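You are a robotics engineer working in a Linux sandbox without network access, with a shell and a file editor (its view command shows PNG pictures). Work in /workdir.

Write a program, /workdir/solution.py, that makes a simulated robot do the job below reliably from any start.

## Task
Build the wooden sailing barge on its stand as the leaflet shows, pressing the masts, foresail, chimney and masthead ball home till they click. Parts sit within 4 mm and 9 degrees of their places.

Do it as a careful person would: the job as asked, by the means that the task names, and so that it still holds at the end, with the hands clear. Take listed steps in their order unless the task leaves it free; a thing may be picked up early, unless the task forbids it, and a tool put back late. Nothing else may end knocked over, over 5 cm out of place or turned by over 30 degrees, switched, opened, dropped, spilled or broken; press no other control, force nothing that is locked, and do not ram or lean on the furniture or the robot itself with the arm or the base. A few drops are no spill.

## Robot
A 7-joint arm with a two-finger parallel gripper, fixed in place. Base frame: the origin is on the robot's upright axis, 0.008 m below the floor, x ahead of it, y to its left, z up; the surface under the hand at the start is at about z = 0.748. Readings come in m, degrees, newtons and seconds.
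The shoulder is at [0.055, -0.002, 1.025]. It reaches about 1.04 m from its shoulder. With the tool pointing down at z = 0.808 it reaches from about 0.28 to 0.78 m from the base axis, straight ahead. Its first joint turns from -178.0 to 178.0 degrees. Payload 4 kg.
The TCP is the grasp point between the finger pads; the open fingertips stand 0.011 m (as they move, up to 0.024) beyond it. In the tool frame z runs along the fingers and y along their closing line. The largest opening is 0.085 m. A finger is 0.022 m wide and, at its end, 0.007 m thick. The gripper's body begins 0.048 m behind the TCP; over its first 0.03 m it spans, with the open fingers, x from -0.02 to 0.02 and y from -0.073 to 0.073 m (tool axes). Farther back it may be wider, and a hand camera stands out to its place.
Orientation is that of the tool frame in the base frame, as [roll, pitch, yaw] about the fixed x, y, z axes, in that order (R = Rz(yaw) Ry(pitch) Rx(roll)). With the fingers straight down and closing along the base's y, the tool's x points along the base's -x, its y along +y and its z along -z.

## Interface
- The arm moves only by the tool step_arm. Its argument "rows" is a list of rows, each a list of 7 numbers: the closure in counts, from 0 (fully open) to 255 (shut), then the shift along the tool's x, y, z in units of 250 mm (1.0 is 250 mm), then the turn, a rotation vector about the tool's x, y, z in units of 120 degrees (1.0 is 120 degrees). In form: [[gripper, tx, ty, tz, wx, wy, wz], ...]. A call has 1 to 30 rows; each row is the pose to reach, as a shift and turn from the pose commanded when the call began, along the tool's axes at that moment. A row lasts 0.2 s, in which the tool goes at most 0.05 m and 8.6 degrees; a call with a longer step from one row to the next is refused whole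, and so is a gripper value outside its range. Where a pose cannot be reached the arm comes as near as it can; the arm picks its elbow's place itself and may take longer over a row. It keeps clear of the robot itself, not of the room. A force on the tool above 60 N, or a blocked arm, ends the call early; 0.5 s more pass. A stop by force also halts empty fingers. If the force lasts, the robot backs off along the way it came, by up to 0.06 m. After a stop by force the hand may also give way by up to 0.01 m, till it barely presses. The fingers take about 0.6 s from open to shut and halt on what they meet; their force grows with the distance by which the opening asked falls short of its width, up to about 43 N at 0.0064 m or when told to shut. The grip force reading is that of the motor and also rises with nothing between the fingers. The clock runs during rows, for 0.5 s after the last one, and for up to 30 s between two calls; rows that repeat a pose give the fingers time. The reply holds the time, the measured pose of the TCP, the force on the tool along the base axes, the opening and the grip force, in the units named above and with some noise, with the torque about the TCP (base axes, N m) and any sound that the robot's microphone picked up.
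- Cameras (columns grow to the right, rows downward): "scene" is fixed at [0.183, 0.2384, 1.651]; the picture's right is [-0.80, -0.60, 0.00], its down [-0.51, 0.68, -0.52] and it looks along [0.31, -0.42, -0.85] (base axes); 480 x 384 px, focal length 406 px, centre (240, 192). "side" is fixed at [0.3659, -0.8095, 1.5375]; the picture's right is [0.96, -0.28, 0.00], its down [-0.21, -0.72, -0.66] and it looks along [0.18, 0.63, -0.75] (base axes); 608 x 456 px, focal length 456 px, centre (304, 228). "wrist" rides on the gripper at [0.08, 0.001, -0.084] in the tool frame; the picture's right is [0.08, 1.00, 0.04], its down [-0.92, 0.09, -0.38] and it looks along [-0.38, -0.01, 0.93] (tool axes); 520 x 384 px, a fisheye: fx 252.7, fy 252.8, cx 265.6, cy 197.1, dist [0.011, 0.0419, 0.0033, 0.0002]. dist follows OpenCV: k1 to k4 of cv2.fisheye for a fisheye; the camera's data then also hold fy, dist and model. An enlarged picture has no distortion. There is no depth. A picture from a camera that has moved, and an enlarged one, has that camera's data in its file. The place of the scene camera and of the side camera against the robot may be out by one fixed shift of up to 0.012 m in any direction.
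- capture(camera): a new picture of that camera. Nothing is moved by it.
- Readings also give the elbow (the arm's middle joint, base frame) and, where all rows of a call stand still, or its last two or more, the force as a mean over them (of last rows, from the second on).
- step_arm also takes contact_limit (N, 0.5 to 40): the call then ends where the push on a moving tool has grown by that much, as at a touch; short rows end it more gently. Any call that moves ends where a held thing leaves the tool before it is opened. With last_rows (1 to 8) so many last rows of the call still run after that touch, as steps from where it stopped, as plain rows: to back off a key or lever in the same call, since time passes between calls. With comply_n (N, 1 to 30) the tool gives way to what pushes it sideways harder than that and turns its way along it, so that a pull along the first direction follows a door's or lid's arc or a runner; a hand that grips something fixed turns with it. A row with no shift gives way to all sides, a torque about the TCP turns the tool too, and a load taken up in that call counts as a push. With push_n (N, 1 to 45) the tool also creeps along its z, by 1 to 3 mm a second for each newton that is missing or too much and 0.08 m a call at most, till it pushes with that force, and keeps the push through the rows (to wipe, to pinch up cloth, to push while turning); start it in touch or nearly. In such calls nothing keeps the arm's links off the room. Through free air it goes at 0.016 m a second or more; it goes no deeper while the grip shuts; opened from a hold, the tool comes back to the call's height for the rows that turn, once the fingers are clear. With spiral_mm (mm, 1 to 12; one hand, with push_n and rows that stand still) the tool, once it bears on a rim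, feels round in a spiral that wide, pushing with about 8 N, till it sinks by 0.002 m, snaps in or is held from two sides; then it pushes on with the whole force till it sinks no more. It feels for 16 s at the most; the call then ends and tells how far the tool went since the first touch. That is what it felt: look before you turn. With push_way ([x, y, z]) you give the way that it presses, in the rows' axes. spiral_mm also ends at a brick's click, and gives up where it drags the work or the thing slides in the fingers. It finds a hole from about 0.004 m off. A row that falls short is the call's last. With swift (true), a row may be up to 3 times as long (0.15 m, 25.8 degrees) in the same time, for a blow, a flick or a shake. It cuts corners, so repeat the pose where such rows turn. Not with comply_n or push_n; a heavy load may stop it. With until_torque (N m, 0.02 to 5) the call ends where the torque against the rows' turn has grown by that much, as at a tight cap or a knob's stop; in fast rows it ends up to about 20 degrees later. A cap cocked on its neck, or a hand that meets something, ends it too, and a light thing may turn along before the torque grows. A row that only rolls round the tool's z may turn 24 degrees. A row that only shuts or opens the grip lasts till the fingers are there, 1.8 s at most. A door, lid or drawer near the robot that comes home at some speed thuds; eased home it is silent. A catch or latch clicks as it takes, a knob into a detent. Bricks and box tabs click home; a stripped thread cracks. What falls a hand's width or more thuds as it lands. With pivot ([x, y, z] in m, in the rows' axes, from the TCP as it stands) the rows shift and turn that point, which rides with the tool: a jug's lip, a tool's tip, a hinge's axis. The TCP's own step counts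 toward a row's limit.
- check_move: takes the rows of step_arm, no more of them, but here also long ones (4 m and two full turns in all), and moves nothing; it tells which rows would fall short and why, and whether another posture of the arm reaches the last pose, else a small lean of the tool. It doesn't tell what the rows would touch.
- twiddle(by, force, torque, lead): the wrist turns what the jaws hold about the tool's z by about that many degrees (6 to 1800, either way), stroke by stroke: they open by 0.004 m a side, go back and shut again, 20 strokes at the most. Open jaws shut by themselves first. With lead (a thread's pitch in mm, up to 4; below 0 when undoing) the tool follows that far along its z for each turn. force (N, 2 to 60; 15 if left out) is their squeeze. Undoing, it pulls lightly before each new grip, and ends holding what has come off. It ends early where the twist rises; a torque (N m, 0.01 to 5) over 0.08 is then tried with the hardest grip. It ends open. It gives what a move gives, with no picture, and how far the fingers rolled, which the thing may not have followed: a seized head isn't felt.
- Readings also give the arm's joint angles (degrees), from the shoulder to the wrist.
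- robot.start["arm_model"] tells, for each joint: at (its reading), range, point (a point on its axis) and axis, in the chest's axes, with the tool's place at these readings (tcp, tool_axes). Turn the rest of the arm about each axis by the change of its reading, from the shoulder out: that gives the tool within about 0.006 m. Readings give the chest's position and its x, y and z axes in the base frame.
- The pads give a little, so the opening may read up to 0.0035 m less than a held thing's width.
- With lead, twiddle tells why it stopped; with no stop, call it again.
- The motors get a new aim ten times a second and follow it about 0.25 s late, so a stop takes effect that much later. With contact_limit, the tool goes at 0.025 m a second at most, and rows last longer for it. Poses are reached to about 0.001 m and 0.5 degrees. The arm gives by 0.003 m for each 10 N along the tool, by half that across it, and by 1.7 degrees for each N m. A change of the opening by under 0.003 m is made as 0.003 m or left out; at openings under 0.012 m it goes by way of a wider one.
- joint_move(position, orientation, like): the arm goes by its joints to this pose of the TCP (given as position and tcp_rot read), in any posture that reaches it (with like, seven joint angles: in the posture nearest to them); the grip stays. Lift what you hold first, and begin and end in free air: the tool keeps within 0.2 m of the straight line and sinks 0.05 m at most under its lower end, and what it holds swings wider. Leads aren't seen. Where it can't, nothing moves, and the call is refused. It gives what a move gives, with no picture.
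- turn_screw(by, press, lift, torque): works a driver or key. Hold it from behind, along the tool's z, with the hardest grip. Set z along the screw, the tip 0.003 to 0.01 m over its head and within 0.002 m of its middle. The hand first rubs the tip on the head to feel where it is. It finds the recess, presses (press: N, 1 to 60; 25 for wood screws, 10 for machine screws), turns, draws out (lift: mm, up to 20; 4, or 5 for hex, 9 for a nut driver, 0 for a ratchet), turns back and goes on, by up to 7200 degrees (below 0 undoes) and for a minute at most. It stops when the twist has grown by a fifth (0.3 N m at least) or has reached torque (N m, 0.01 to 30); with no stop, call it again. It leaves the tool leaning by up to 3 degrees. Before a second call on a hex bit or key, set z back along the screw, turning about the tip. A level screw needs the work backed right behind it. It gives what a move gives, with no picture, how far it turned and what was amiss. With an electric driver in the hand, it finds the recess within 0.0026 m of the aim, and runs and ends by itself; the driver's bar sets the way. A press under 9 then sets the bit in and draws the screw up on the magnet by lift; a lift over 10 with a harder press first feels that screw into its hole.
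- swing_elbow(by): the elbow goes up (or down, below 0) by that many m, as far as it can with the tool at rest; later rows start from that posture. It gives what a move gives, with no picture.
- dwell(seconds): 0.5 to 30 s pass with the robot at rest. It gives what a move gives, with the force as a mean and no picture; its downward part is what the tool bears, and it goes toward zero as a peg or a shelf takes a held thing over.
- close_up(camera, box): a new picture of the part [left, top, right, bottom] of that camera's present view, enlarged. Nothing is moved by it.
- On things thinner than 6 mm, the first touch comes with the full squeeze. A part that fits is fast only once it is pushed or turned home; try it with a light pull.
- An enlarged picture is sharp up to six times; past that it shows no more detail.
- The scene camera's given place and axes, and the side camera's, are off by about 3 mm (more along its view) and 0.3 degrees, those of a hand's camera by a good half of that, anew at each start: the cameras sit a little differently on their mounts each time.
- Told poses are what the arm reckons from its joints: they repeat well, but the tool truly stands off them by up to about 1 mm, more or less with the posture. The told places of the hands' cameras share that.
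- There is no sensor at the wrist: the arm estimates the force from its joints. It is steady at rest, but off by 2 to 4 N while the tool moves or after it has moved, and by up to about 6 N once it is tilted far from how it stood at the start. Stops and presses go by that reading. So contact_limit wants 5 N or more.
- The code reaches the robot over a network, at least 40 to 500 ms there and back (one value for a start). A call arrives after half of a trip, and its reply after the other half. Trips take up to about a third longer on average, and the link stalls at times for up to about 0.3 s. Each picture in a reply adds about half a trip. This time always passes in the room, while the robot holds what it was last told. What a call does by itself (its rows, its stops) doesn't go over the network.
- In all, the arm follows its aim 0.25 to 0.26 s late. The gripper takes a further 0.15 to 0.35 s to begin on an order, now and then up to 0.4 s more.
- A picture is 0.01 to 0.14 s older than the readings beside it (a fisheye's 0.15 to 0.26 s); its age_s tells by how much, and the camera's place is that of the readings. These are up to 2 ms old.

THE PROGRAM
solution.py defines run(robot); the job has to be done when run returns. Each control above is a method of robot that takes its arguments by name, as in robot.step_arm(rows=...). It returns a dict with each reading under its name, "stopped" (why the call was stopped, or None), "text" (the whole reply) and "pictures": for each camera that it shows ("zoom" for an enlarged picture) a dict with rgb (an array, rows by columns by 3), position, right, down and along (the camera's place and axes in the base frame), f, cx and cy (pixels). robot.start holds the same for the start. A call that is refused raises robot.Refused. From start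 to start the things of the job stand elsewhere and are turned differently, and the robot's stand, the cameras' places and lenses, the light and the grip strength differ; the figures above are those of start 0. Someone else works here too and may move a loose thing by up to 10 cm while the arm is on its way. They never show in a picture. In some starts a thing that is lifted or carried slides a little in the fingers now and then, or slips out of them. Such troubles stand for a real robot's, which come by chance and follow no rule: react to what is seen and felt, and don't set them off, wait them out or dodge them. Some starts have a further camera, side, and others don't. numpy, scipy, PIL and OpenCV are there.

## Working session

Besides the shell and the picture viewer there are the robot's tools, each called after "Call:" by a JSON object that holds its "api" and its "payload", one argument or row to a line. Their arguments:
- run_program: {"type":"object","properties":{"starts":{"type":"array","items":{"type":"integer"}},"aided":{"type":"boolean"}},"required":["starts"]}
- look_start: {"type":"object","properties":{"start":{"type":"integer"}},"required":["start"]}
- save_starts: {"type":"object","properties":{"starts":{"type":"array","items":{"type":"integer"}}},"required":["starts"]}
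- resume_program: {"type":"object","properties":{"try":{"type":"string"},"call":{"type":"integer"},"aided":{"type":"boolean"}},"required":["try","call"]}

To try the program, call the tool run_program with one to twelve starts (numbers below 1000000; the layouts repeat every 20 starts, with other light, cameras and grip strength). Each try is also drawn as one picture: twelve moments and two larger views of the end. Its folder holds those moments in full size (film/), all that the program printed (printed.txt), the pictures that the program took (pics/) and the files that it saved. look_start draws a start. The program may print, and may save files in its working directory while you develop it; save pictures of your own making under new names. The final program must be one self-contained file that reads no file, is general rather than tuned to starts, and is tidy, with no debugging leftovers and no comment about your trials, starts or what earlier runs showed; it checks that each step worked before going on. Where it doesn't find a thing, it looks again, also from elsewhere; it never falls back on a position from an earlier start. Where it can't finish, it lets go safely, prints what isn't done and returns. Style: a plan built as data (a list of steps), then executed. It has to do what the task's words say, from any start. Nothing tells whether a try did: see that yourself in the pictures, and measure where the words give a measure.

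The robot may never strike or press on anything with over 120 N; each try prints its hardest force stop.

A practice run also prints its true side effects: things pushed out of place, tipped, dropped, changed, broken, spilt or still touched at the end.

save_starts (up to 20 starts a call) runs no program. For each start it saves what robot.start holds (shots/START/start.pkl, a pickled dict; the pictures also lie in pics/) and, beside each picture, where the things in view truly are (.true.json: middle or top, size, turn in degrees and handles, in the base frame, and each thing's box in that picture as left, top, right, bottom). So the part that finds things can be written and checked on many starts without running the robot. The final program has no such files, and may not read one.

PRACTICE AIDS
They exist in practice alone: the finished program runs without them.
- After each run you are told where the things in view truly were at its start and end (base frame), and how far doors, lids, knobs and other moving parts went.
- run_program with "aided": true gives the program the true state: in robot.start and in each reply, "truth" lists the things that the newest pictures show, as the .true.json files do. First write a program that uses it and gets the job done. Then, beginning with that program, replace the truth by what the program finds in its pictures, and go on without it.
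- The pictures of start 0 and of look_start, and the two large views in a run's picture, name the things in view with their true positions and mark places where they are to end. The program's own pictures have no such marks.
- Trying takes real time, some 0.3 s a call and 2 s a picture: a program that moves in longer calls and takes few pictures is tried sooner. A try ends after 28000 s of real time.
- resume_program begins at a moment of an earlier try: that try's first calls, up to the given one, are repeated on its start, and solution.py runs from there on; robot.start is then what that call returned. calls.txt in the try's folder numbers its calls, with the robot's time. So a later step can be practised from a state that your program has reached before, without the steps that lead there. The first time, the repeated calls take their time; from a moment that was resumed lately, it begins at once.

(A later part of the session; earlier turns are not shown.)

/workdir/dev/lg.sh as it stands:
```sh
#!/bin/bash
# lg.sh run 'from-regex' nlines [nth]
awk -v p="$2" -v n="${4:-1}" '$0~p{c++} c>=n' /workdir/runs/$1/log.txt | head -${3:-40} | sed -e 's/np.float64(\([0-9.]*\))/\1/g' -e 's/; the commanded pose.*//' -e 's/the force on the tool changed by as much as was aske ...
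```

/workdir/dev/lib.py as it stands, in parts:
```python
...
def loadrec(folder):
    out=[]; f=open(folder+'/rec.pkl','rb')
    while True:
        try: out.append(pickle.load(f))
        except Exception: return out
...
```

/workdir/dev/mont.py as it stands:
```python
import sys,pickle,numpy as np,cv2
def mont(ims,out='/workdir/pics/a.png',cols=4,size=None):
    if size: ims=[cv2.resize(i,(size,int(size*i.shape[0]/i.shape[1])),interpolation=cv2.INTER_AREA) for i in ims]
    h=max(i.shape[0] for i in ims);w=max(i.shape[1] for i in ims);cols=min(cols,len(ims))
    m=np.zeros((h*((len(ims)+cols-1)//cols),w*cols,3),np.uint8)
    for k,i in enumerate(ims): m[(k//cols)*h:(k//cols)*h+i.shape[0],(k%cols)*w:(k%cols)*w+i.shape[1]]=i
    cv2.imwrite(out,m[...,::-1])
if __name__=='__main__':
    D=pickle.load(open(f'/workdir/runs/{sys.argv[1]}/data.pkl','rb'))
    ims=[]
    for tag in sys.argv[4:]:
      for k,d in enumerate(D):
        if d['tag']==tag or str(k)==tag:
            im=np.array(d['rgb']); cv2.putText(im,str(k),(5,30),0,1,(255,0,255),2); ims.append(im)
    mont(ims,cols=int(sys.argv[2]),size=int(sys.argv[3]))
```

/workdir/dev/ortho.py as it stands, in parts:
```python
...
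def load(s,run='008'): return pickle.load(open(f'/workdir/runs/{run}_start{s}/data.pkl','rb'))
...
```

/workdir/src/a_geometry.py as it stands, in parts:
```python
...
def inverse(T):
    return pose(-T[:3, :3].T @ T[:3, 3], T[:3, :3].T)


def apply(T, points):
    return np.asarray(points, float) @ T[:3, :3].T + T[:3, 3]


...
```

```bash
cd /workdir && dev/lg.sh 012_start4 'STEP chimney' 400 | awk '/STEP foresail/{c=1} c' | cut -c1-210 | sed 's/ j \[[^]]*\]//' | head -130
```

```text
STEP foresail
 #369 swing_elbow 0 {'by': 0.3} t 692.90 [659.9 79.5 859.9] F [1.8,-0.4,1.7] op 85.0 out of reach,approached as far as the arm can: row 1
 #370 sa 14 t 696.40 [647.3 -263.1 930.9] F [0.2,-2.4,-0.7] op 85.0 mF[0.33,-2.28,-0.88]
 #371 close_up
recognise foresail 1 score 0.91 moved [0.12 0.15 -0.9 ] axis 1.0 up [0.02 -0. 1. ] other 0.00 vs truth 
 #372 sa 17 t 701.10 [650.8 -299.9 930.5] F [0.5,-1.0,0.5] op 85.0
 #373 sa 17 t 705.20 [652.9 -330.2 864.8] F [0.6,-0.3,0.4] op 85.0 mF[0.61,-0.42,0.19]
 #374 close_up
recognise foresail 2 score 0.85 moved [0.14 -0.05 -0.6 ] axis 0.1 up [0.02 -0. 1. ] other 0.00 vs truth 
take foresail cost 1.55 width 3.65 opening 15.65 polar [-30. 682. 820. -8. -4. 118.] put [-16. 634. 871. -7. -2. 105.] axis [0. 1. 0.] tip [-32. 0. 46.]
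 #375 sa 3 t 707.70 [653. -330.2 865.1] F [0.6,-0.3,0.5] op 15.6 mF[0.5,-0.38,0.46]
 #376 sa 3 t 708.90 [652.5 -332.1 849.8] F [-0.1,0.1,1.3] op 15.6 mF[0.04,0.04,1.08]
 #377 sa 13 cl6 t 712.20 [652.3 -336.4 819.5] F [0.5,-1.6,1.8] op 15.6 mF[0.46,-1.52,1.72]
 #378 sa 3 t 714.00 [652.7 -336.4 819.7] F [0.8,-1.4,1.9] op 3.5 mF[0.82,-1.45,1.8]
 #379 sa 5 t 715.70 [652.1 -336.6 852.1] F [-0.5,-1.2,-1.1] op 3.5 mF[-0.56,-0.98,-0.97]
 #380 close_up
hold foresail 0.83 0.83 slid [0.13 -0.42 0.09] turned [-0.14 -0.06 0.28] vs truth 
 #381 swing_elbow 0 {'by': 0.3} t 717.50 [652.5 -336.3 851.7] F [-0.2,-1.2,-0.5] op 3.5 out of reach,approached as far as the arm can: row 1
 #382 sa 9 t 720.00 [669.8 -177.1 906.2] F [-1.0,-0.6,-0.9] op 3.5 mF[-0.85,0.08,-0.81]
 #383 close_up
hold foresail 0.95 0.95 slid [0.12 -0.35 0.08] turned [0.22 0.59 0.38] vs truth 
host hull [0.89 0.42 0.47] [-1.4 -0.14 -0. ] boat [0.13 1.02 0. ]
line_up [1.13 0.65 11.56] 0.57
 #384 sa 3 cl8 t 721.90 [668.4 -177.3 894.8] F [0.3,-0.1,-1.6] op 3.5 mF[0.26,-0.19,-1.54]
 #385 close_up
hold foresail 0.81 0.81 slid [0.04 -0.15 0.02] turned [-0.2 0.57 0.3 ] vs truth 
host hull [0.93 0.9 0.9 ] [0.11 -0.08 -0. ] boat [0.21 1.13 0. ]
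line_up [0.01 0.93 -0.25] 1.09
 #386 sa 11 cl6 t 724.20 [668.2 -176.8 884. ] F [-0.4,0.0,-1.4] op 3.5 stopped in row 7: touch
 #387 sa 7 cl9 t 725.70 [668.9 -177.4 883.5] F [0.1,-0.2,-0.3] op 3.5 stopped in row 4: touch
 #388 sa 7 cl12 t 727.80 [668.2 -176.9 870.6] F [0.6,-1.4,3.2] op 3.5 mF[0.47,-1.35,3.03]
insert foresail off [-0.48 0.14 -0.39]
 #389 sa 3 t 729.40 [668.4 -177.1 869.2] F [-0.8,-1.3,1.3] op 16.0 mF[-0.3,-1.22,1.72]
 #390 sa 6 t 731.30 [668.7 -169.8 914.5] F [0.6,-0.5,-0.7] op 16.0 mF[0.5,-0.61,-0.42]
 #391 sa 3 t 733.60 [668.7 -169.9 914.3] F [0.6,-0.5,-0.7] op 85.0 mF[0.52,-0.55,-0.67]
 #392 close_up
host hull [0.85 0.48 0.82] [0.89 -1.28 0. ] boat [1.46 2.05 -0. ]
inspect foresail 1 0.76 [0. 0.08 0.01] [0.16 -1.64 0.45]
 #393 sa 16 t 737.90 [668.1 -194.9 968.8] F [0.5,0.2,-1.6] op 85.0
 #394 sa 16 t 741.80 [667.7 -213.2 883.3] F [0.1,-2.0,0.2] op 85.0 mF[0.41,-2.21,-0.11]
 #395 sa 3 t 744.30 [667.7 -213.3 883.6] F [0.2,-2.2,0.3] op 0.0 mF[0.21,-2.12,0.28]
 #396 sa 8 cl6 t 746.50 [668. -216.4 871.3] F [-1.3,-1.7,1.9] op 0.0 mF[-1.12,-3.3,5.55] stopped in row 8: touch
 #397 sa 10 {'push_n': 18} t 749.40 [668.4 -220.3 867.2] F [-6.0,-4.5,17.4] op 0.0 mF[-3.53,-3.6,14.71] heard: snap
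 #398 sa 5 t 751.10 [667.6 -209.7 877.2] F [-0.2,-0.5,-0.2] op 0.0 mF[-0.35,-0.43,0.14]
 #399 sa 3 t 753.10 [667.6 -209.7 877. ] F [-0.1,-0.3,0.4] op 85.0 mF[0.03,-0.4,0.29]
 #400 close_up
host hull [0.39 0.61 0.14] [-0.05 3.9 -0. ] boat [-2.42 1.9 0. ]
inspect foresail 1 0.76 [0.02 0.33 -0.17] [0.05 0.33 0.13]
STEP main mast
 #401 sa 11 t 756.50 [708.8 -245.4 947.3] F [0.5,-1.0,0.4] op 85.0 mF[0.7,-0.96,0.42]
 #402 close_up
recognise main mast 1 score 0.75 moved [0.07 5.09 -1.29] axis 1.7 up [0.03 -0. 1. ] other 0.00 vs truth [-0.6 -0.9 0.8]
 #403 swing_elbow 0 {'by': 0.3} t 759.70 [708.9 -245.5 947.7] F [0.9,-1.2,-0.5] op 85.0 out of reach,approached as far as the arm can: row 1
 #404 sa 21 t 764.60 [714.8 -365.8 952.2] F [1.1,-0.3,0.0] op 85.0 mF[0.98,-0.11,-0.01]
 #405 close_up
recognise main mast 2 score 0.79 moved [-0.27 0.2 0.63] axis 0.1 up [0.03 0. 1. ] other 0.00 vs truth [-0.9 -0.7 1.5]
take main mast cost 0.49 width 7.74 opening 19.74 polar [-29. 766. 911. 9. -21. 27.] put [-11. 615. 959. 3. -22. 9.] axis [1. 0. 0.] tip [0. 4. 136.]
 #406 sa 3 t 766.80 [714.9 -365.8 952.1] F [1.1,-0.2,0.0] op 19.9 mF[0.98,-0.15,-0.05]
 #407 sa 3 t 768.00 [721.7 -365.7 938.2] F [0.7,-0.6,0.0] op 19.9 mF[0.72,-0.86,0.03]
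 #408 sa 12 cl6 t 771.10 [732.1 -366.9 910.5] F [-1.2,0.3,1.3] op 19.9 mF[-1.06,0.34,1.29]
 #409 sa 3 t 772.80 [732. -367. 910.4] F [-0.9,0.1,1.3] op 7.4 mF[-0.95,0.24,1.31]
 #410 sa 5 t 774.40 [731.9 -366.7 942.3] F [-0.1,-0.1,1.0] op 7.4 mF[-0.31,-0.02,0.82]
 #411 close_up
hold main mast 0.82 0.82 slid [-0.1 -0.27 -0.1 ] turned [0.18 0.08 0.04] vs truth [-1.1 -0.7 1.2]
 #412 swing_elbow 0 {'by': 0.3} t 776.60 [732.3 -366.7 942.7] F [0.6,-1.2,0.2] op 7.4 out of reach,approached as far as the arm can: row 1
 #413 sa 16 t 780.70 [664.3 -112.7 995.3] F [-0.9,0.4,-1.0] op 7.4 mF[-0.43,0.15,-1.18]
 #414 close_up
hold main mast 0.81 0.81 slid [0.45 0.08 0.37] turned [-0.2 -0.03 0.51] vs truth [0.7 -0.3 7.5]
host hull [0.71 0.52 0.48] [-0.75 1.02 -0. ] boat [-3.42 1.12 0. ]
line_up [0.08 -2.12 12.52] 0.40
 #415 sa 3 cl8 t 782.60 [662.8 -111.7 982.4] F [-0.7,0.0,0.0] op 7.4 mF[-0.38,0.17,0.0]
 #416 close_up
hold main mast 0.87 0.87 slid [-0.01 0.01 0. ] turned [-0.04 0.06 0.09] vs truth [0.2 -0.9 8. ]
host hull [0.72 0.54 0.48] [-0.14 -0.2 0. ] boat [-3.22 0.99 0. ]
line_up [-0.69 -0.19 -0.17] 0.05
 #417 sa 11 cl6 t 785.40 [664. -111.2 966.8] F [0.8,-0.1,-1.8] op 7.4 heard: snap stopped in row 9: touch
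 #418 sa 5 cl9 t 786.90 [664. -111.2 966.8] F [0.0,-0.1,-1.1] op 7.4 stopped in row 4: touch
 #419 sa 5 cl12 t 788.50 [664. -111.2 966.8] F [0.1,0.2,-0.9] op 7.4 mF[-2.72,1.05,10.51] stopped in row 5: touch
insert main mast off [0.6 0.32 7.43]
 #420 sa 5 t 790.20 [664.4 -111.3 988. ] F [-0.2,-1.2,-10.3] op 7.4 mF[-0.53,-1.29,-10.44]
 #421 sa 5 t 791.90 [663.6 -112. 994.5] F [-0.1,-1.3,-9.9] op 7.4 mF[0.1,-1.24,-10.29]
 #422 close_up
hold main mast 0.83 0.83 slid [0.04 0.03 0.04] turned [-0.69 0.04 0.12] vs truth [0.5 -1.1 7.5]
host hull [0.26 0.29 0.23] [0.29 1.65 -0. ] boat [-4.87 1.23 0. ]
line_up [0.72 -2.41 11.98] 0.72
 #423 sa 3 cl8 t 793.50 [663.6 -112.3 991.8] F [-1.2,-0.2,-0.2] op 7.4 heard: pop stopped in row 2: touch
 #424 close_up
hold main mast 0.89 0.89 slid [-0.08 -0.01 -0.05] turned [0.32 0.03 0. ] vs truth [0.5 -1.4 7.7]
host hull [0.43 0.36 0.38] [0.8 -0.95 -0. ] boat [-2.3 1.81 0. ]
line_up [0.06 2.54 8.76] 0.96
 #425 sa 3 cl8 t 795.30 [663.6 -112.7 982.2] F [1.5,-0.2,1.3] op 7.4 mF[1.47,-0.24,1.12]
 #426 close_up
hold main mast 0.87 0.87 slid [-0.03 -0.03 -0.02] turned [0.11 0.13 0.06] vs truth [0.2 -0.7 7.8]
host hull [0.51 0.41 0.35] [0.17 0.21 0. ] boat [-2.51 1.98 0. ]
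line_up [-0.48 -0.17 -0.35] 0.26
 #427 sa 11 cl6 t 797.90 [663.3 -112.2 970.2] F [0.7,0.2,0.3] op 7.4 stopped in row 8: touch
 #428 sa 7 cl9 t 799.50 [664.3 -112.7 967.2] F [0.9,-0.7,-4.8] op 7.4 heard: snap stopped in row 5: touch
 #429 sa 6 cl12 t 801.30 [664.8 -113. 967.3] F [0.2,-0.8,-5.2] op 7.4 mF[0.36,0.21,6.64] stopped in row 6: touch
insert main mast off [0.29 -0.64 7.9 ]
 #430 sa 5 t 802.90 [665.4 -111.5 988.5] F [0.5,-0.5,-0.5] op 7.4 mF[0.38,-0.52,-0.35] heard: pop
 #431 sa 5 t 804.60 [664.7 -112.6 995. ] F [-0.4,-0.2,-0.6] op 7.4 mF[-0.43,-0.05,-0.35]
 #432 close_up
hold main mast 0.85 0.85 slid [0.26 0.05 0.22] turned [-0.01 -1.28 0.03] vs truth [0.6 -0.6 7.8]
host hull [0.33 0.34 0.37] [-0.52 -2.36 0. ] boat [-0.14 1.53 0. ]
line_up [-3.16 -1.83 12.08] 1.51
 #433 sa 3 cl8 t 806.50 [663.1 -112.8 982.3] F [0.7,-1.7,0.9] op 7.4 mF[0.51,-1.47,0.8]
 #434 close_up
hold main mast 0.91 0.91 slid [-0.23 -0. -0.18] turned [0.07 0.17 -0.06] vs truth [0.8 -1.2 7.8]
host hull [0.38 0.33 0.42] [-0.65 -2.02 0. ] boat [-0.48 1.39 0. ]
line_up [-0.63 1.08 -0.23] 0.20
 #435 sa 11 cl6 t 809.20 [663.9 -114.1 967.1] F [0.2,-1.9,0.6] op 7.4 heard: snap stopped in row 8: touch
 #436 sa 6 cl9 t 810.90 [663.9 -114.1 967.1] F [-0.4,-1.5,1.4] op 7.4 stopped in row 5: touch
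 #437 sa 6 cl12 t 812.70 [663.9 -114.2 967. ] F [-0.6,-1.0,2.1] op 7.4 mF[-4.1,-0.64,13.06] stopped in row 6: touch
 #438 sa 10 {'push_n': 9,'spiral_mm': 3} t 829.90 [662.4 -114.9 966.9] F [3.6,-3.9,7.3] op 7.4 mF[-0.52,-0.54,8.05] the tool went since the first touch: [-0.0015,-0.0006,-0.0001]
 #439 sa 6 cl6 t 831.40 [662.9 -115. 966.9] F [1.4,-1.6,0.1] op 7.4 stopped in row 4: touch
 #440 sa 6 cl9 t 833.00 [662.9 -115. 966.9] F [0.8,-1.2,0.4] op 7.4 stopped in row 5: touch
 #441 sa 6 cl12 t 834.80 [663. -114.9 966.9] F [0.4,-1.3,0.8] op 7.4 mF[-2.62,-0.58,11.81] stopped in row 6: touch
insert main mast off [-0.48 -0.59 7.62]
 #442 sa 5 t 836.50 [663.5 -115. 988.3] F [0.0,0.1,0.7] op 7.4 mF[0.29,-0.06,0.57] heard: pop
TROUBLE main mast it does not go onto its seat
 #443 sa 14 t 840.20 [730.1 -375.3 941.2] F [-1.1,0.0,0.2] op 7.4 mF[-0.59,-0.16,0.06]
 #444 sa 14 cl6 t 841.70 [730.6 -375.1 939.7] F [-1.0,0.4,0.4] op 7.4 stopped in row 4: touch
 #445 sa 13 cl9 t 843.40 [730.7 -375.2 939.7] F [-1.1,-0.1,1.0] op 7.4 stopped in row 5: touch
 #446 sa 13 cl12 t 845.20 [731.3 -375. 939.6] F [-0.8,-0.3,1.5] op 7.4 stopped in row 6: touch
 #447 sa 3 t 846.90 [731. -375.8 939.4] F [-0.3,-0.3,1.1] op 19.9 mF[-0.52,-0.21,1.18]
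 #448 sa 6 t 848.70 [713.3 -375.3 981.1] F [0.7,-1.1,0.0] op 19.9 mF[0.42,-1.01,-0.07]
 #449 sa 3 t 851.00 [713.3 -375.3 981.2] F [0.5,-1.3,0.0] op 85.0 mF[0.58,-1.25,-0.03]
 #450 sa 7 t 853.30 [635.8 -290.8 978.4] F [1.6,-0.3,1.5] op 85.0 mF[1.43,-0.27,1.49]
 #451 close_up
 #452 close_up
```

View /workdir/runs/012_start4/film.png

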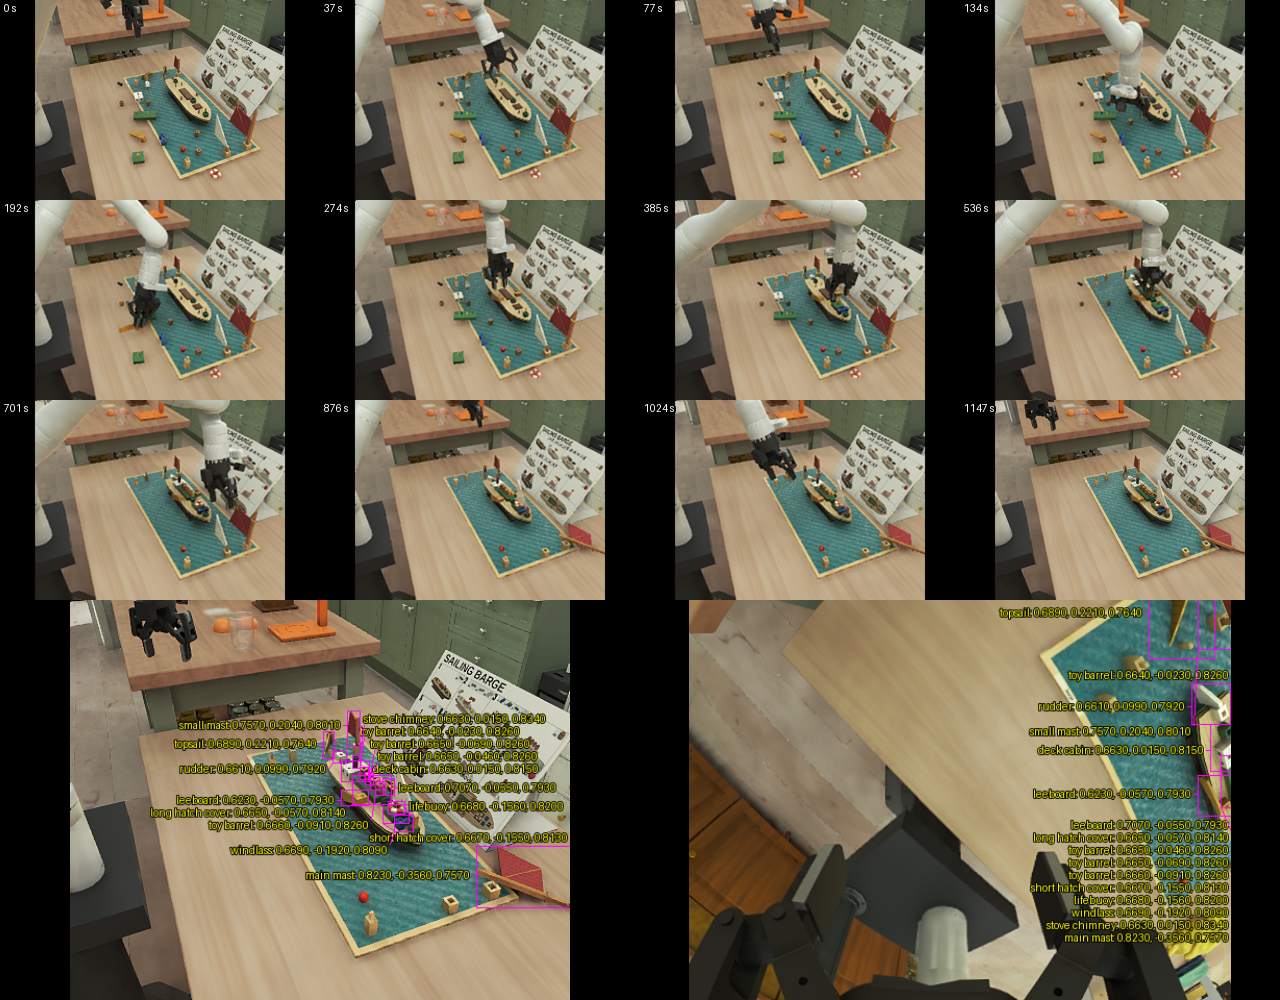

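```bash
cd /workdir && grep -E '#(369|381|39[3-9]) ' runs/012_start4/log.txt | sed 's/  */ /g' | cut -c1-330; for r in 4 5 6 7; do echo; grep -c swing_elbow runs/012_start$r/log.txt; grep -c 'stopped in row' runs/012_start$r/log.txt;  done; dev/lg.sh 012_start5 'STEP chimney' 400 | cut -c1-200 | sed -e 's/ mF\[[^]]*\]//' | grep -v close_up | head -110
```

```text
 #369 swing_elbow 0 {'by': 0.3} t 692.90 [659.9 79.5 859.9] F [1.8, -0.4, 1.7] op 85.0 j [41, 66, 20, 62, 39, 78, -123] out of reach, approached as far as the arm can: row 1
 #381 swing_elbow 0 {'by': 0.3} t 717.50 [ 652.5 -336.3 851.7] F [-0.2, -1.2, -0.5] op 3.5 j [-32, 60, -16, 47, 23, 72, 105] out of reach, approached as far as the arm can: row 1
 #393 step_arm 16 t 737.90 [ 668.1 -194.9 968.8] F [0.5, 0.2, -1.6] op 85.0 j [-15, 50, 2, 44, 3, 86, 4]
 #394 step_arm 16 t 741.80 [ 667.7 -213.2 883.3] F [0.1, -2.0, 0.2] op 85.0 j [-14, 54, 14, 51, -12, 76, -66] mean force: [0.41, -2.21, -0.11]
 #395 step_arm 3 t 744.30 [ 667.7 -213.3 883.6] F [0.2, -2.2, 0.3] op 0.0 j [-14, 54, 14, 51, -12, 76, -66] mean force: [0.21, -2.12, 0.28]
 #396 step_arm 8 {'contact_limit': 6} t 746.50 [ 668. -216.4 871.3] F [-1.3, -1.7, 1.9] op 0.0 j [-14, 55, 14, 52, -12, 75, -66] mean force: [-1.12, -3.3, 5.55] stopped in row 8: the force on the tool changed by as much as was asked; the commanded pose now lies on the row's line, as far along as the tool got
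 #397 step_arm 10 {'push_n': 18} t 749.40 [ 668.4 -220.3 867.2] F [-6.0, -4.5, 17.4] op 0.0 j [-14, 55, 14, 52, -12, 74, -65] mean force: [-3.53, -3.6, 14.71] heard: snap
 #398 step_arm 5 t 751.10 [ 667.6 -209.7 877.2] F [-0.2, -0.5, -0.2] op 0.0 j [-14, 54, 14, 52, -12, 75, -66] mean force: [-0.35, -0.43, 0.14]
 #399 step_arm 3 t 753.10 [ 667.6 -209.7 877. ] F [-0.1, -0.3, 0.4] op 85.0 j [-14, 54, 14, 52, -12, 75, -67] mean force: [0.03, -0.4, 0.29]

28
23

22
3

26
4

20
20
STEP chimney
 #384 swing_elbow 0 {'by': 0.3} t 683.70 [728.9 -168. 881.6] F [0.3,0.0,-0.2] op 85.3 j [-17,64,-14,31,13,85,106] out of reach,approached as far as the arm can: row 1
 #385 sa 23 t 689.00 [643.4 50. 881.5] F [0.1,0.9,1.1] op 85.3 j [-1,43,3,75,-18,60,-13]
 #386 sa 23 t 694.20 [513.3 185.1 845.5] F [-1.5,-0.1,-0.5] op 85.3 j [18,38,19,102,-50,54,-102]
recognise chimney 1 score 0.82 moved [0.32 -0.66 0.54] axis 1.8 up [0.78 0.62 0.03] other 0.00 vs truth [0.5 0.7 0.4]
TROUBLE chimney there is no room to grasp it
 #388 sa 5 t 699.20 [512.3 186.4 847.2] F [-1.4,-0.3,0.2] op 85.3 j [18,38,18,102,-50,54,-99]
recognise chimney 1 score 0.81 moved [-0.14 0.4 -0.59] axis 1.4 up [0.71 0.71 0.06] other 0.00 vs truth [0.3 1.1 -0.2]
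 #390 sa 18 t 706.20 [483.1 191.5 846.7] F [-0.2,-0.2,0.5] op 85.3 j [19,30,0,111,-14,30,-17]
 #391 sa 17 t 710.20 [457.8 194. 813.5] F [0.0,0.3,1.3] op 85.3 j [30,32,-4,117,34,24,26]
recognise chimney 2 score 0.77 moved [-0.07 -0.02 0.01] axis 0.1 up [0.71 0.71 0.06] other 0.42 vs truth [0.3 1.1 -0.2]
take chimney cost 10.36 width 16.04 opening 28.04 polar [25. 453. 770. -9. -12. 66.] put [6. 514. 780. -4. 0. 84.] axis [0. 1. 0.] tip [1. 0. 20.]
 #393 sa 3 t 715.10 [457.9 194. 813.6] F [0.0,0.4,1.2] op 27.5 j [30,32,-4,117,34,24,26]
 #394 sa 3 t 716.30 [462. 192.6 799.4] F [-0.5,1.1,1.1] op 27.5 j [31,34,-2,118,35,21,25]
 #395 sa 13 cl6 t 719.50 [469.9 191.8 770.5] F [-0.4,0.8,1.0] op 27.5 j [33,38,1,117,37,17,23]
 #396 sa 3 t 721.10 [469.9 191.9 770.6] F [-0.4,0.8,1.2] op 15.1 j [33,38,1,117,37,17,23]
 #397 sa 5 t 722.70 [469.5 191.2 801.9] F [-0.7,0.8,1.5] op 15.1 j [30,34,-4,116,35,22,27]
hold chimney 0.75 0.79 slid [-0.28 -0.27 -0.23] turned [0.04 2.15 -0.08] vs truth [-0.3 0.4 -0.2]
 #399 sa 12 t 727.50 [570.7 57.7 811.5] F [-0.3,1.1,1.8] op 15.1 j [1,44,-15,89,21,50,64]
 #400 sa 14 cl6 t 730.90 [572.2 57.9 779.8] F [0.7,-0.4,4.2] op 15.1 j [1,47,-14,90,22,47,63]
 #401 sa 3 t 732.50 [571.5 58.6 778. ] F [0.7,-0.2,0.2] op 28.3 j [1,47,-14,90,22,46,63]
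 #402 sa 6 t 734.40 [571.5 62.9 822.4] F [0.7,1.0,-0.6] op 28.3 j [1,44,-16,88,21,52,64]
 #403 sa 3 t 736.60 [571.4 62.8 822.2] F [0.7,1.0,-0.5] op 85.3 j [1,44,-16,88,21,52,64]
 #404 sa 10 t 739.20 [574.7 -23.1 820.1] F [-1.0,-0.1,0.3] op 85.3 j [-34,54,-34,82,3,58,98]
recognise chimney 1 score 0.88 moved [-1.47 0.08 0.06] axis 0.5 up [-1. 0. 0.06] other 0.00 vs truth [0.5 1. -0.5]
 #406 swing_elbow 0 {'by': 0.3} t 742.20 [574.7 -22.9 820. ] F [-1.6,-0.4,1.5] op 85.3 j [-18,48,-4,82,-23,61,119] out of reach,approached as far as the arm can: row 1
 #407 sa 16 t 746.10 [573.1 13.4 820.9] F [-0.4,-0.2,0.2] op 85.3 j [4,45,22,88,-38,60,24]
 #408 sa 15 t 749.70 [570.4 41.9 821. ] F [-0.7,0.5,1.8] op 85.3 j [23,48,43,92,-49,62,-51]
recognise chimney 2 score 0.84 moved [0.1 -0.01 -0.13] axis 0.4 up [-1. 0. 0.05] other 0.00 vs truth [0.6 1. -0.6]
take chimney cost 3.18 width 16.04 opening 28.04 polar [6. 513. 778. 12. -1. -96.] put [2. 643. 842. -71. -25. -70.] axis [0. 1. 0.] tip [-2. 0. 19.]
 #410 sa 3 t 752.90 [570.4 41.8 821. ] F [-0.7,0.5,1.9] op 28.3 j [23,48,43,92,-49,62,-51]
 #411 sa 3 t 754.10 [569.9 44.3 806.9] F [-0.5,-1.0,1.7] op 28.3 j [22,49,42,93,-50,61,-51]
 #412 sa 12 cl6 t 757.10 [571.1 50.8 778. ] F [-0.7,0.6,0.7] op 28.3 j [22,52,40,93,-52,58,-50]
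 #413 sa 3 t 758.70 [571.1 50.8 778.1] F [-0.6,0.6,0.8] op 16.0 j [22,52,40,93,-52,58,-50]
 #414 sa 5 t 760.30 [571.2 50.6 809.2] F [-1.1,-0.4,1.1] op 16.0 j [23,49,42,92,-50,61,-51]
hold chimney 0.82 0.82 slid [-0.2 -0.31 -0.18] turned [-0.22 -1.29 -0.84] vs truth [-0.1 0.9 -0.1]
 #416 swing_elbow 0 {'by': 0.3} t 762.10 [570.9 50.8 809.8] F [-0.7,-0.4,0.6] op 16.0 j [12,44,23,92,-36,53,-62] out of reach,approached as far as the arm can: row 1
 #417 sa 18 t 766.40 [701.7 17.5 870.4] F [-1.4,2.3,1.4] op 16.0 j [56,85,67,69,10,57,-106]
hold chimney 0.84 0.84 slid [-0.01 0. -0.03] turned [-0.09 0.03 -0.26] vs truth [0. 0.1 -0.6]
host deck cabin [0.46 0.22 0.81] [-0.12 -1.53 -0. ] boat [1.88 0.41 0. ]
line_up [-0.52 0.67 12.07] 0.33
 #419 sa 3 cl8 t 768.10 [701.9 16.6 858.5] F [-1.7,2.1,1.5] op 16.0 j [56,86,66,69,10,56,-107]
hold chimney 0.83 0.83 slid [0.01 0.01 -0.01] turned [-0.08 -0.03 -0.23] vs truth [0.4 0.1 -0.4]
host deck cabin [0.81 0.49 0.22] [-0.07 0.12 0. ] boat [1.75 0.35 0. ]
line_up [-0.08 -0.51 0.31] 0.21
 #421 sa 9 cl6 t 770.80 [701.9 16.8 843. ] F [-1.4,3.2,6.1] op 16.0 j [56,88,66,68,9,56,-108]
insert chimney off [-0.14 -0.09 1.22]
 #422 sa 10 {'push_n': 18} t 773.40 [702.1 16.9 841.1] F [-4.0,3.9,17.7] op 16.0 j [56,89,66,67,9,57,-109] heard: snap
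 #423 sa 3 t 775.40 [702.1 17. 841.2] F [-0.9,3.3,1.4] op 27.9 j [56,89,67,67,9,57,-109]
 #424 sa 6 t 777.20 [685.4 57.2 840.3] F [-1.6,2.2,0.2] op 27.9 j [59,88,65,66,8,62,-109]
 #425 sa 3 t 779.20 [685.4 57. 840.2] F [-1.6,2.3,0.2] op 85.3 j [59,88,65,66,8,62,-109]
host deck cabin [0.9 0.88 0.89] [0.06 0.38 -0. ] boat [1.38 0.46 0. ]
inspect chimney 1 0.86 [0.09 0.04 0.05] [-0.04 -0.51 -0.43]
STEP foresail
 #427 swing_elbow 0 {'by': 0.3} t 782.30 [685.5 57.1 840.4] F [-2.3,2.9,0.8] op 85.3 j [41,74,17,65,59,78,-136] out of reach,approached as far as the arm can: row 1
 #428 sa 15 t 786.00 [707.1 -268.2 913.1] F [-0.3,0.7,2.2] op 85.3 j [-6,47,6,74,42,45,-120]
recognise foresail 1 score 0.93 moved [0.28 1.84 -0.72] axis 1.0 up [0.02 0. 1. ] other 0.00 vs truth 
 #430 sa 16 t 790.40 [720.6 -276.6 912.5] F [0.0,1.7,0.8] op 85.3 j [-17,54,-17,59,52,64,-9]
 #431 sa 16 t 794.20 [732.5 -285.5 883.2] F [-0.2,0.6,0.2] op 85.3 j [-20,63,-29,45,58,75,88]
recognise foresail 2 score 0.84 moved [-0.54 0.26 1.23] axis 0.2 up [0.01 0. 1. ] other 0.00 vs truth 
take foresail cost 2.46 width 3.57 opening 15.57 polar [-25. 742. 846. -26. -16. 121.] put [-13. 685. 895. -28. -10. 109.] axis [0. 1. 0.] tip [-62. 0. 77.]
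 #433 sa 3 t 796.70 [732.6 -285.5 883.7] F [-0.2,0.6,0.2] op 15.1 j [-20,63,-29,45,58,75,88]
 #434 sa 3 t 797.90 [733. -293.1 872. ] F [0.0,1.9,0.2] op 15.1 j [-21,64,-28,45,58,74,88]
 #435 sa 13 cl6 t 801.10 [734.5 -308.3 845.5] F [-0.3,0.5,0.6] op 15.1 j [-22,66,-30,45,60,72,88]
 #436 sa 3 t 802.80 [734.5 -308.3 845.7] F [-0.4,0.4,1.0] op 3.6 j [-22,66,-30,45,60,72,88]
 #437 sa 5 t 804.40 [734. -308.2 877.6] F [-0.3,1.2,-0.2] op 3.6 j [-22,64,-30,43,59,75,90]
hold foresail 0.92 0.92 slid [-0.09 -0.19 -0.06] turned [0.18 1.18 0.01] vs truth 
 #439 sa 9 t 807.00 [727.2 -155.4 930. ] F [0.2,0.5,1.2] op 3.6 j [-10,58,-31,48,57,84,79]
hold foresail 0.88 0.88 slid [0.09 -0.08 0.07] turned [-0.15 -0.38 -0.02] vs truth 
host hull [0.92 0.89 0.89] [-0.45 1.41 0. ] boat [-0.1 0.16 -0. ]
line_up [0.86 -1.3 12.41] 0.22
 #441 sa 3 cl8 t 808.80 [727.4 -154.1 918. ] F [0.2,1.3,0.9] op 3.6 j [-10,58,-30,49,57,82,78]
hold foresail 0.91 0.91 slid [0.02 -0.03 0.01] turned [-0.02 -0.04 -0.07] vs truth 
host hull [0.96 0.93 0.93] [0.07 -0.86 -0. ] boat [0.79 0.14 0. ]
line_up [0.97 0.33 0.63] 0.27
 #443 sa 11 cl6 t 811.00 [727.1 -153.2 909.1] F [-0.8,1.2,1.3] op 3.6 j [-10,59,-30,50,57,82,77] stopped in row 7: touch
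 #444 sa 8 cl9 t 813.20 [727.4 -154. 896.6] F [-1.3,4.5,6.7] op 3.6 j [-10,60,-29,50,57,81,77]
insert foresail off [0.27 0.68 2.06]
 #445 sa 3 t 815.30 [727.3 -154. 896.7] F [0.1,0.8,1.0] op 16.0 j [-10,60,-29,50,57,81,77]
 #446 sa 6 t 817.10 [724.6 -132.5 930.7] F [0.9,0.6,0.7] op 16.0 j [-8,58,-30,48,56,85,78]
 #447 sa 3 t 819.10 [724.6 -132.6 930.5] F [1.0,0.6,0.7] op 85.3 j [-8,58,-30,48,56,85,78]
host hull [0.81 0.78 0.78] [0.11 -0.14 -0. ] boat [0.94 0.24 0. ]
inspect foresail 1 0.78 [-0.01 -0.26 1.23] [-0.48 -0.05 -0.25]
 #449 sa 9 t 821.90 [734.7 -224.2 878.5] F [0.2,-0.2,1.8] op 85.3 j [-22,67,-37,30,43,86,101]
 #450 sa 3 t 824.10 [734.6 -224.2 878.4] F [0.2,-0.2,1.8] op 0.0 j [-22,67,-37,30,43,86,101]
 #451 sa 8 cl6 t 826.10 [735.2 -226.9 868.7] F [0.1,-0.5,2.6] op 0.0 j [-22,68,-36,31,43,85,100] stopped in row 7: touch
 #452 sa 10 {'push_n': 18} t 828.80 [736.5 -229. 866. ] F [-1.1,-2.2,17.7] op 0.0 j [-23,67,-36,33,43,83,99]
 #453 sa 10 {'push_n': 30} t 831.40 [736.7 -232.3 863.5] F [-4.8,-4.0,29.7] op 0.0 j [-23,67,-36,33,43,82,99] heard: snap
 #454 sa 5 t 833.00 [733.6 -222.3 865.3] F [1.5,-4.4,6.0] op 0.0 j [-22,68,-36,31,42,85,100]
 #455 sa 3 t 835.70 [733.6 -222. 865.4] F [0.4,-0.7,1.7] op 84.8 j [-22,68,-36,31,42,85,100]
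host hull [0.38 0.38 0.33] [-1.58 2.25 0. ] boat [-1.51 -1.11 -0. ]
inspect foresail 1 0.22 [0. -0.02 0.34] [-1.45 0.25 2.04]
 #457 swing_elbow 0 {'by': 0.3} t 837.50 [733.8 -222. 865.5] F [1.2,0.0,1.2] op 84.8 j [-19,67,-24,30,31,84,104] out of reach,approached as far as the arm can: row 1
 #458 sa 23 t 842.80 [651.5 -203.3 994.6] F [-1.0,0.3,1.9] op 84.8 j [-27,39,-5,62,-7,69,-16]
 #459 sa 22 t 847.80 [704.3 -234.1 997.3] F [-0.3,0.6,2.1] op 84.8 j [-27,46,15,56,-42,73,-124]
host hull [0.17 0.23 0.22] [-0.17 3.09 0. ] boat [-2.21 0.41 -0. ]
inspect foresail 2 0.25 [-0.51 -2.46 0.98] [-1.11 0.18 0.02]
STEP main mast
 #461 sa 16 t 852.10 [784.9 -251.5 938.3] F [0.5,1.0,2.1] op 84.8 j [7,57,36,54,2,50,-107]
recognise main mast 1 score 0.24 moved [0.51 -0.87 -0.06] axis 2.0 up [0.01 -0.03 1. ] other 0.00 vs truth [4. -10.7 0.2]
TROUBLE main mast it is no longer where it was
 #463 swing_elbow 0 {'by': 0.3} t 854.90 [784.6 -251.2 937.9] F [0.5,1.1,2.1] op 84.8 j [-1,54,14,54,26,52,-119] out of reach,approached as far as the arm can: row 1
 #464 sa 24 t 860.40 [718.2 -290.3 1004.2] F [-1.1,0.2,1.8] op 84.8 j [-34,48,-28,48,24,68,19]
 #469 sa 9 t 864.50 [728.9 -369.2 996.7] F [-0.8,0.8,1.5] op 84.8 j [-38,47,-21,54,21,51,-5]
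 #474 sa 10 t 869.60 [736.8 -164.4 1007.9] F [0.7,0.9,2.1] op 84.8 j [-25,44,-27,55,24,65,8]
 #477 sa 12 t 873.30 [577.2 -400.9 1017.9] F [1.3,0.9,0.9] op 84.8 j [-46,45,-22,48,16,79,6]
 #483 sa 10 t 877.50 [544. -197.1 1018.6] F [0.0,-0.4,1.2] op 84.8 j [-43,27,-33,82,17,65,15]
 #485 swing_elbow 0 {'by': 0.3} t 879.00 [544. -197.1 1018.6] F [0.2,-0.6,1.8] op 84.8 j [-37,25,-23,82,11,64,20] out of reach,approached as far as the arm can: row 1
 #486 sa 11 t 881.80 [691.2 27.6 1019.5] F [-1.1,1.1,1.5] op 84.8 j [-6,41,-20,56,14,76,-4]
 #491 sa 21 t 888.00 [383.1 -491.5 1000.3] F [-0.7,-0.8,2.5] op 84.8 j [-86,43,-34,64,-4,73,69]
```

```bash
cd /workdir && for r in 4 6 7; do echo "--- $r"; dev/lg.sh 012_start$r 'STEP' 4000 | grep -E '^ #' | grep -v close_up | grep -B1 -A2 "push_n': [134]" | sed -e 's/ j \[[^]]*\]//' -e 's/ t [0-9.]*//'| cut -c1-170; done; python3 - <<'E'
exec(open('/workdir/dev/lib.py').read())
rec=loadrec('/workdir/runs/012_start5')
for n in (450,451,452,453,454,455):
    name,kw,r=rec[n]; print(n,name,np.round(kw['rows'][-1],4),kw.get('push_way'),r['tcp_rot'],r['torque'])
print(rec[453][2]['text']); print(rec[453][2].keys())
E
```

```text
--- 4
 #363 sa 9 cl6 [669. 42.1 848.9] F [1.8,-1.6,2.3] op 16.4 mF[0.93,-0.15,7.24] stopped in row 9: touch
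 #364 sa 10 {'push_n': 18} [669.1 42.1 847.4] F [-2.5,-1.5,18.3] op 16.4 mF[-1.55,-1.38,15.78] heard: snap
 #365 sa 3 [669.8 41.9 847.6] F [2.1,-1.4,0.5] op 28.9 mF[1.94,-1.64,0.64]
 #366 sa 5 [659.9 79.5 860. ] F [1.7,-2.0,0.5] op 28.9 mF[1.59,-1.92,0.73]
--
 #396 sa 8 cl6 [668. -216.4 871.3] F [-1.3,-1.7,1.9] op 0.0 mF[-1.12,-3.3,5.55] stopped in row 8: touch
 #397 sa 10 {'push_n': 18} [668.4 -220.3 867.2] F [-6.0,-4.5,17.4] op 0.0 mF[-3.53,-3.6,14.71] heard: snap
 #398 sa 5 [667.6 -209.7 877.2] F [-0.2,-0.5,-0.2] op 0.0 mF[-0.35,-0.43,0.14]
 #399 sa 3 [667.6 -209.7 877. ] F [-0.1,-0.3,0.4] op 85.0 mF[0.03,-0.4,0.29]
--- 6
 #393 sa 9 cl6 [675.1 -39.1 849.7] F [0.4,0.8,3.8] op 16.4 mF[0.15,-0.24,8.6] stopped in row 9: touch
 #394 sa 10 {'push_n': 18} [675.5 -38.8 849.4] F [-1.7,2.0,17.9] op 16.4 mF[-1.64,1.82,16.07]
 #395 sa 10 {'push_n': 30} [675.7 -38.5 848.6] F [-3.6,2.3,29.3] op 16.4 mF[-3.3,2.54,28.35]
 #396 sa 10 {'push_n': 45} [675.9 -39.4 846.7] F [-3.0,0.8,45.0] op 16.4 mF[-2.93,0.86,42.56] heard: snap
 #397 sa 3 [675.6 -38.3 837.6] F [-2.1,1.9,32.0] op 28.5 mF[-2.47,1.7,35.55]
 #398 sa 6 [665.4 -3.6 838.2] F [5.4,-8.8,15.8] op 27.9 mF[4.26,-10.53,15.8]
--
 #433 sa 8 cl6 [675.5 -292.7 867.8] F [-0.8,0.5,2.0] op 0.0 mF[-0.71,0.29,1.77]
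 #434 sa 10 {'push_n': 18} [674.7 -294. 836.3] F [-2.4,-2.5,3.5] op 0.0 mF[-1.03,-4.83,6.62]
 #435 sa 10 {'push_n': 30} [676.7 -302.5 804.6] F [-4.6,-8.9,19.8] op 0.0 mF[-3.88,-4.28,13.95] heard: thud
 #436 sa 10 {'push_n': 45} [681.9 -306.5 796.3] F [-2.5,-10.0,40.2] op 0.0 mF[-8.54,-8.93,36.91]
 #437 sa 14 [671.9 -281.2 856.5] F [-1.3,-2.4,1.5] op 0.0 mF[-1.27,-2.14,1.48]
 #438 sa 3 [671.9 -281.1 856.3] F [-0.7,-1.9,1.3] op 85.3 mF[-0.81,-1.89,1.33]
--- 7
 #353 sa 9 cl6 [679.7 135.2 853.5] F [0.3,1.4,2.1] op 16.4 mF[-0.71,1.58,5.45] stopped in row 9: touch
 #354 sa 10 {'push_n': 18} [680. 134.4 845.5] F [-2.4,2.2,13.5] op 16.1 mF[-1.97,2.34,13.17] heard: snap
 #355 sa 3 [679.8 134.4 845.5] F [0.6,2.4,-0.9] op 28.3 mF[0.37,2.42,-0.67]
 #356 sa 6 [659.5 173.7 847. ] F [2.0,2.7,0.8] op 28.0 mF[1.96,3.0,0.64]
--
 #385 sa 8 cl6 [676.9 -116.7 877.4] F [1.5,-0.1,0.4] op 0.0 stopped in row 7: touch
 #386 sa 10 {'push_n': 18} [679.4 -118.9 874.4] F [-1.4,-3.3,17.7] op 0.0 mF[-0.75,-2.39,14.13]
 #387 sa 10 {'push_n': 30} [679.5 -119.1 874.2] F [-4.2,-3.0,29.4] op 0.0 mF[-5.08,-2.95,28.38]
 #388 sa 10 {'push_n': 45} [679.1 -129.2 867.9] F [-10.2,-11.8,44.1] op 0.0 mF[-9.72,-8.68,41.37]
 #389 sa 6 [677.4 -110. 873.2] F [3.3,-8.6,13.8] op 0.0 mF[2.98,-8.72,14.25] heard: snap
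 #390 sa 3 [677.3 -110.2 873.7] F [1.3,-0.3,-0.3] op 85.1 mF[1.51,-0.42,-0.02]
450 step_arm [255.   0.   0.   0.   0.   0.   0.] None [-179.9, 9.7, 96.3] [-0.13, 0.08, 0.04]
451 step_arm [255.     0.01  -0.     0.06  -0.    -0.     0.  ] None [179.9, 10.0, 96.1] [-0.15, 0.07, 0.02]
452 step_arm [255.   0.   0.   0.   0.   0.   0.] [0.1736481776669303, -0.0017188129062887803, 0.9848062530646053] [179.2, 10.4, 95.8] [-0.18, 0.15, -0.03]
453 step_arm [255.   0.   0.   0.   0.   0.   0.] [0.18051914525055998, -0.013732802251934961, 0.9834755962098481] [178.9, 10.7, 95.6] [-0.12, 0.28, -0.04]
454 step_arm [255.     0.02  -0.    -0.09   0.01   0.01  -0.01] None [-179.5, 9.7, 96.5] [-0.09, 0.06, -0.09]
455 step_arm [0. 0. 0. 0. 0. 0. 0.] None [-179.5, 9.8, 96.5] [0.04, 0.09, -0.05]
t: 831.4
position: [0.7367, -0.2323, 0.8635]
tcp_rot: [178.9, 10.7, 95.6]
force: [-4.8, -4.0, 29.7]
mean force: [-3.39, -2.85, 27.43]
torque: [-0.12, 0.28, -0.04]
opening: 0.0
gripper_force: 29.9
joint angles: [-23.1, 67.2, -35.8, 33.3, 43.2, 82.2, 98.8]
elbow: [0.4131, -0.1581, 1.1911]
joints allow a turn about the tool's z of: [290.0, -80.0]
chest position: [-0.0007, 0.0002, 1.0248]
chest axes: [[1.0, 0.0, 0.0008], [0.0, 1.0, -0.0001], [-0.0008, 0.0001, 1.0]]
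heard: snap
dict_keys(['stopped', 'text', 't', 'position', 'tcp_rot', 'force', 'mean force', 'torque', 'opening', 'gripper_force', 'joint angles', 'elbow', "joints allow a turn about the tool's z of", 'chest position', 'chest axes', 'heard', 'truth', 'pictures'])
```

```bash
cd /workdir && cat > dev/holds.py <<'E'
import re,sys,glob,numpy as np
for d in sorted(glob.glob('/workdir/runs/%s*'%sys.argv[1])):
    n=0; out=[]; N=0
    for l in open(d+'/log.txt'):
        m=re.match(r'\s+#(\d+)',l)
        if m: n=int(m[1])
        if l.startswith('hold'):
            N+=1; v=[np.array(x.split(),float) for x in re.findall(r'\[([^]]*)\]',l)]
            if np.linalg.norm(v[0])>1.2 or np.linalg.norm(v[1])>3 or (len(v)>2 and np.linalg.norm(v[2])>2.5): out.append('  #%d %s'%(n,re.sub(' +',' ',l[5:].strip())))
    print(d[-11:],N); print('\n'.join(out))
E
python3 dev/holds.py 012; python3 - <<'E'
exec(open('/workdir/dev/lib.py').read())
for s in (4,5,6,7):
    d='/workdir/runs/012_start%d'%s; rec=loadrec(d); T,k,m=pickle.load(open(d+'/cal.pkl','rb')); last={}
    for n,(name,kw,r) in enumerate(rec):
        t=r.get('truth') or []; t=t['things'] if isinstance(t,dict) else t
        for x in t:
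            if x['name'] in('small mast','deck cabin','windlass'):
                c=apply(inverse(T),np.array(x['centre'])*1000)
                if x['name'] in last and 1.8<np.linalg.norm(c-last[x['name']])<15 and n>300: print(s,n,x['name'],(c-last[x['name']]).round(1))
                last[x['name']]=c
E
```

```text
/012_start4 53
  #196 short hatch cover 0.78 0.89 slid [-0.61 -0.3 1.35] turned [-0.11 -0.37 0.09] vs truth [-1.2 0. 0.1]
  #414 main mast 0.81 0.81 slid [0.45 0.08 0.37] turned [-0.2 -0.03 0.51] vs truth [ 0.7 -0.3 7.5]
  #416 main mast 0.87 0.87 slid [-0.01 0.01 0. ] turned [-0.04 0.06 0.09] vs truth [ 0.2 -0.9 8. ]
  #422 main mast 0.83 0.83 slid [0.04 0.03 0.04] turned [-0.69 0.04 0.12] vs truth [ 0.5 -1.1 7.5]
  #424 main mast 0.89 0.89 slid [-0.08 -0.01 -0.05] turned [0.32 0.03 0. ] vs truth [ 0.5 -1.4 7.7]
  #426 main mast 0.87 0.87 slid [-0.03 -0.03 -0.02] turned [0.11 0.13 0.06] vs truth [ 0.2 -0.7 7.8]
  #432 main mast 0.85 0.85 slid [0.26 0.05 0.22] turned [-0.01 -1.28 0.03] vs truth [ 0.6 -0.6 7.8]
  #434 main mast 0.91 0.91 slid [-0.23 -0. -0.18] turned [ 0.07 0.17 -0.06] vs truth [ 0.8 -1.2 7.8]
/012_start5 45
  #98 port leeboard 0.91 0.91 slid [ 0.3 -0.07 0.19] turned [ 0.07 -4.06 -0.29] vs truth [ 0.7 -0.4 -0.8]
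/012_start6 45
  #110 port leeboard 0.78 0.83 slid [-0.91 -0.16 0.91] turned [-0.01 1.74 -0.17] vs truth [ 0.3 0. -1.6]
  #208 long hatch cover 0.72 0.85 slid [-0.94 -0.03 1.09] turned [ 0.23 0.47 -0.17] vs truth [-0.2 -0.1 -0.7]
/012_start7 52
  #101 starboard leeboard 0.76 0.80 slid [-0.39 0.38 -0.31] turned [-0.07 3. 0.48] vs truth [ 0.7 -0.7 0. ]
  #180 short hatch cover 0.79 0.87 slid [-0.75 0.26 1.23] turned [ 0.28 0.51 -0.08] vs truth [-0.8 0.2 -0.8]
  #427 main mast 0.69 0.89 slid [-1.75 -0.22 2.5 ] turned [-0.17 -1.71 -0.01] vs truth [-1. 0.4 -2.5]
  #429 main mast 0.92 0.92 slid [ 0.06 -0.04 0.04] turned [ 0.03 0.01 -0.12] vs truth [-1.4 0.2 -2.9]
4 398 deck cabin [-5.  -0.1  0. ]
4 398 windlass [-5.  -0.1  0. ]
4 398 small mast [-4.  -0.1  0. ]
4 421 deck cabin [1. 0. 7.]
4 421 windlass [1. 0. 7.]
4 430 deck cabin [ 2.  -0.9 -0. ]
4 430 windlass [ 2.  -0.9 -0. ]
4 438 small mast [0.9 2.  0. ]
4 442 deck cabin [ 5.1 -4.9 -0. ]
4 442 windlass [ 4.  -0.9 -0. ]
5 453 deck cabin [ 2.  -0.2  5. ]
5 453 windlass [ 2.  -0.2 -1. ]
5 454 deck cabin [-11.1  -0.8  -5. ]
5 454 windlass [-10.3  -1.9   1. ]
5 454 small mast [-8.2 -1.1 -0. ]
6 436 windlass [ 9.8  8.2 -0. ]
7 388 windlass [ 6.   0.3 -4. ]
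```

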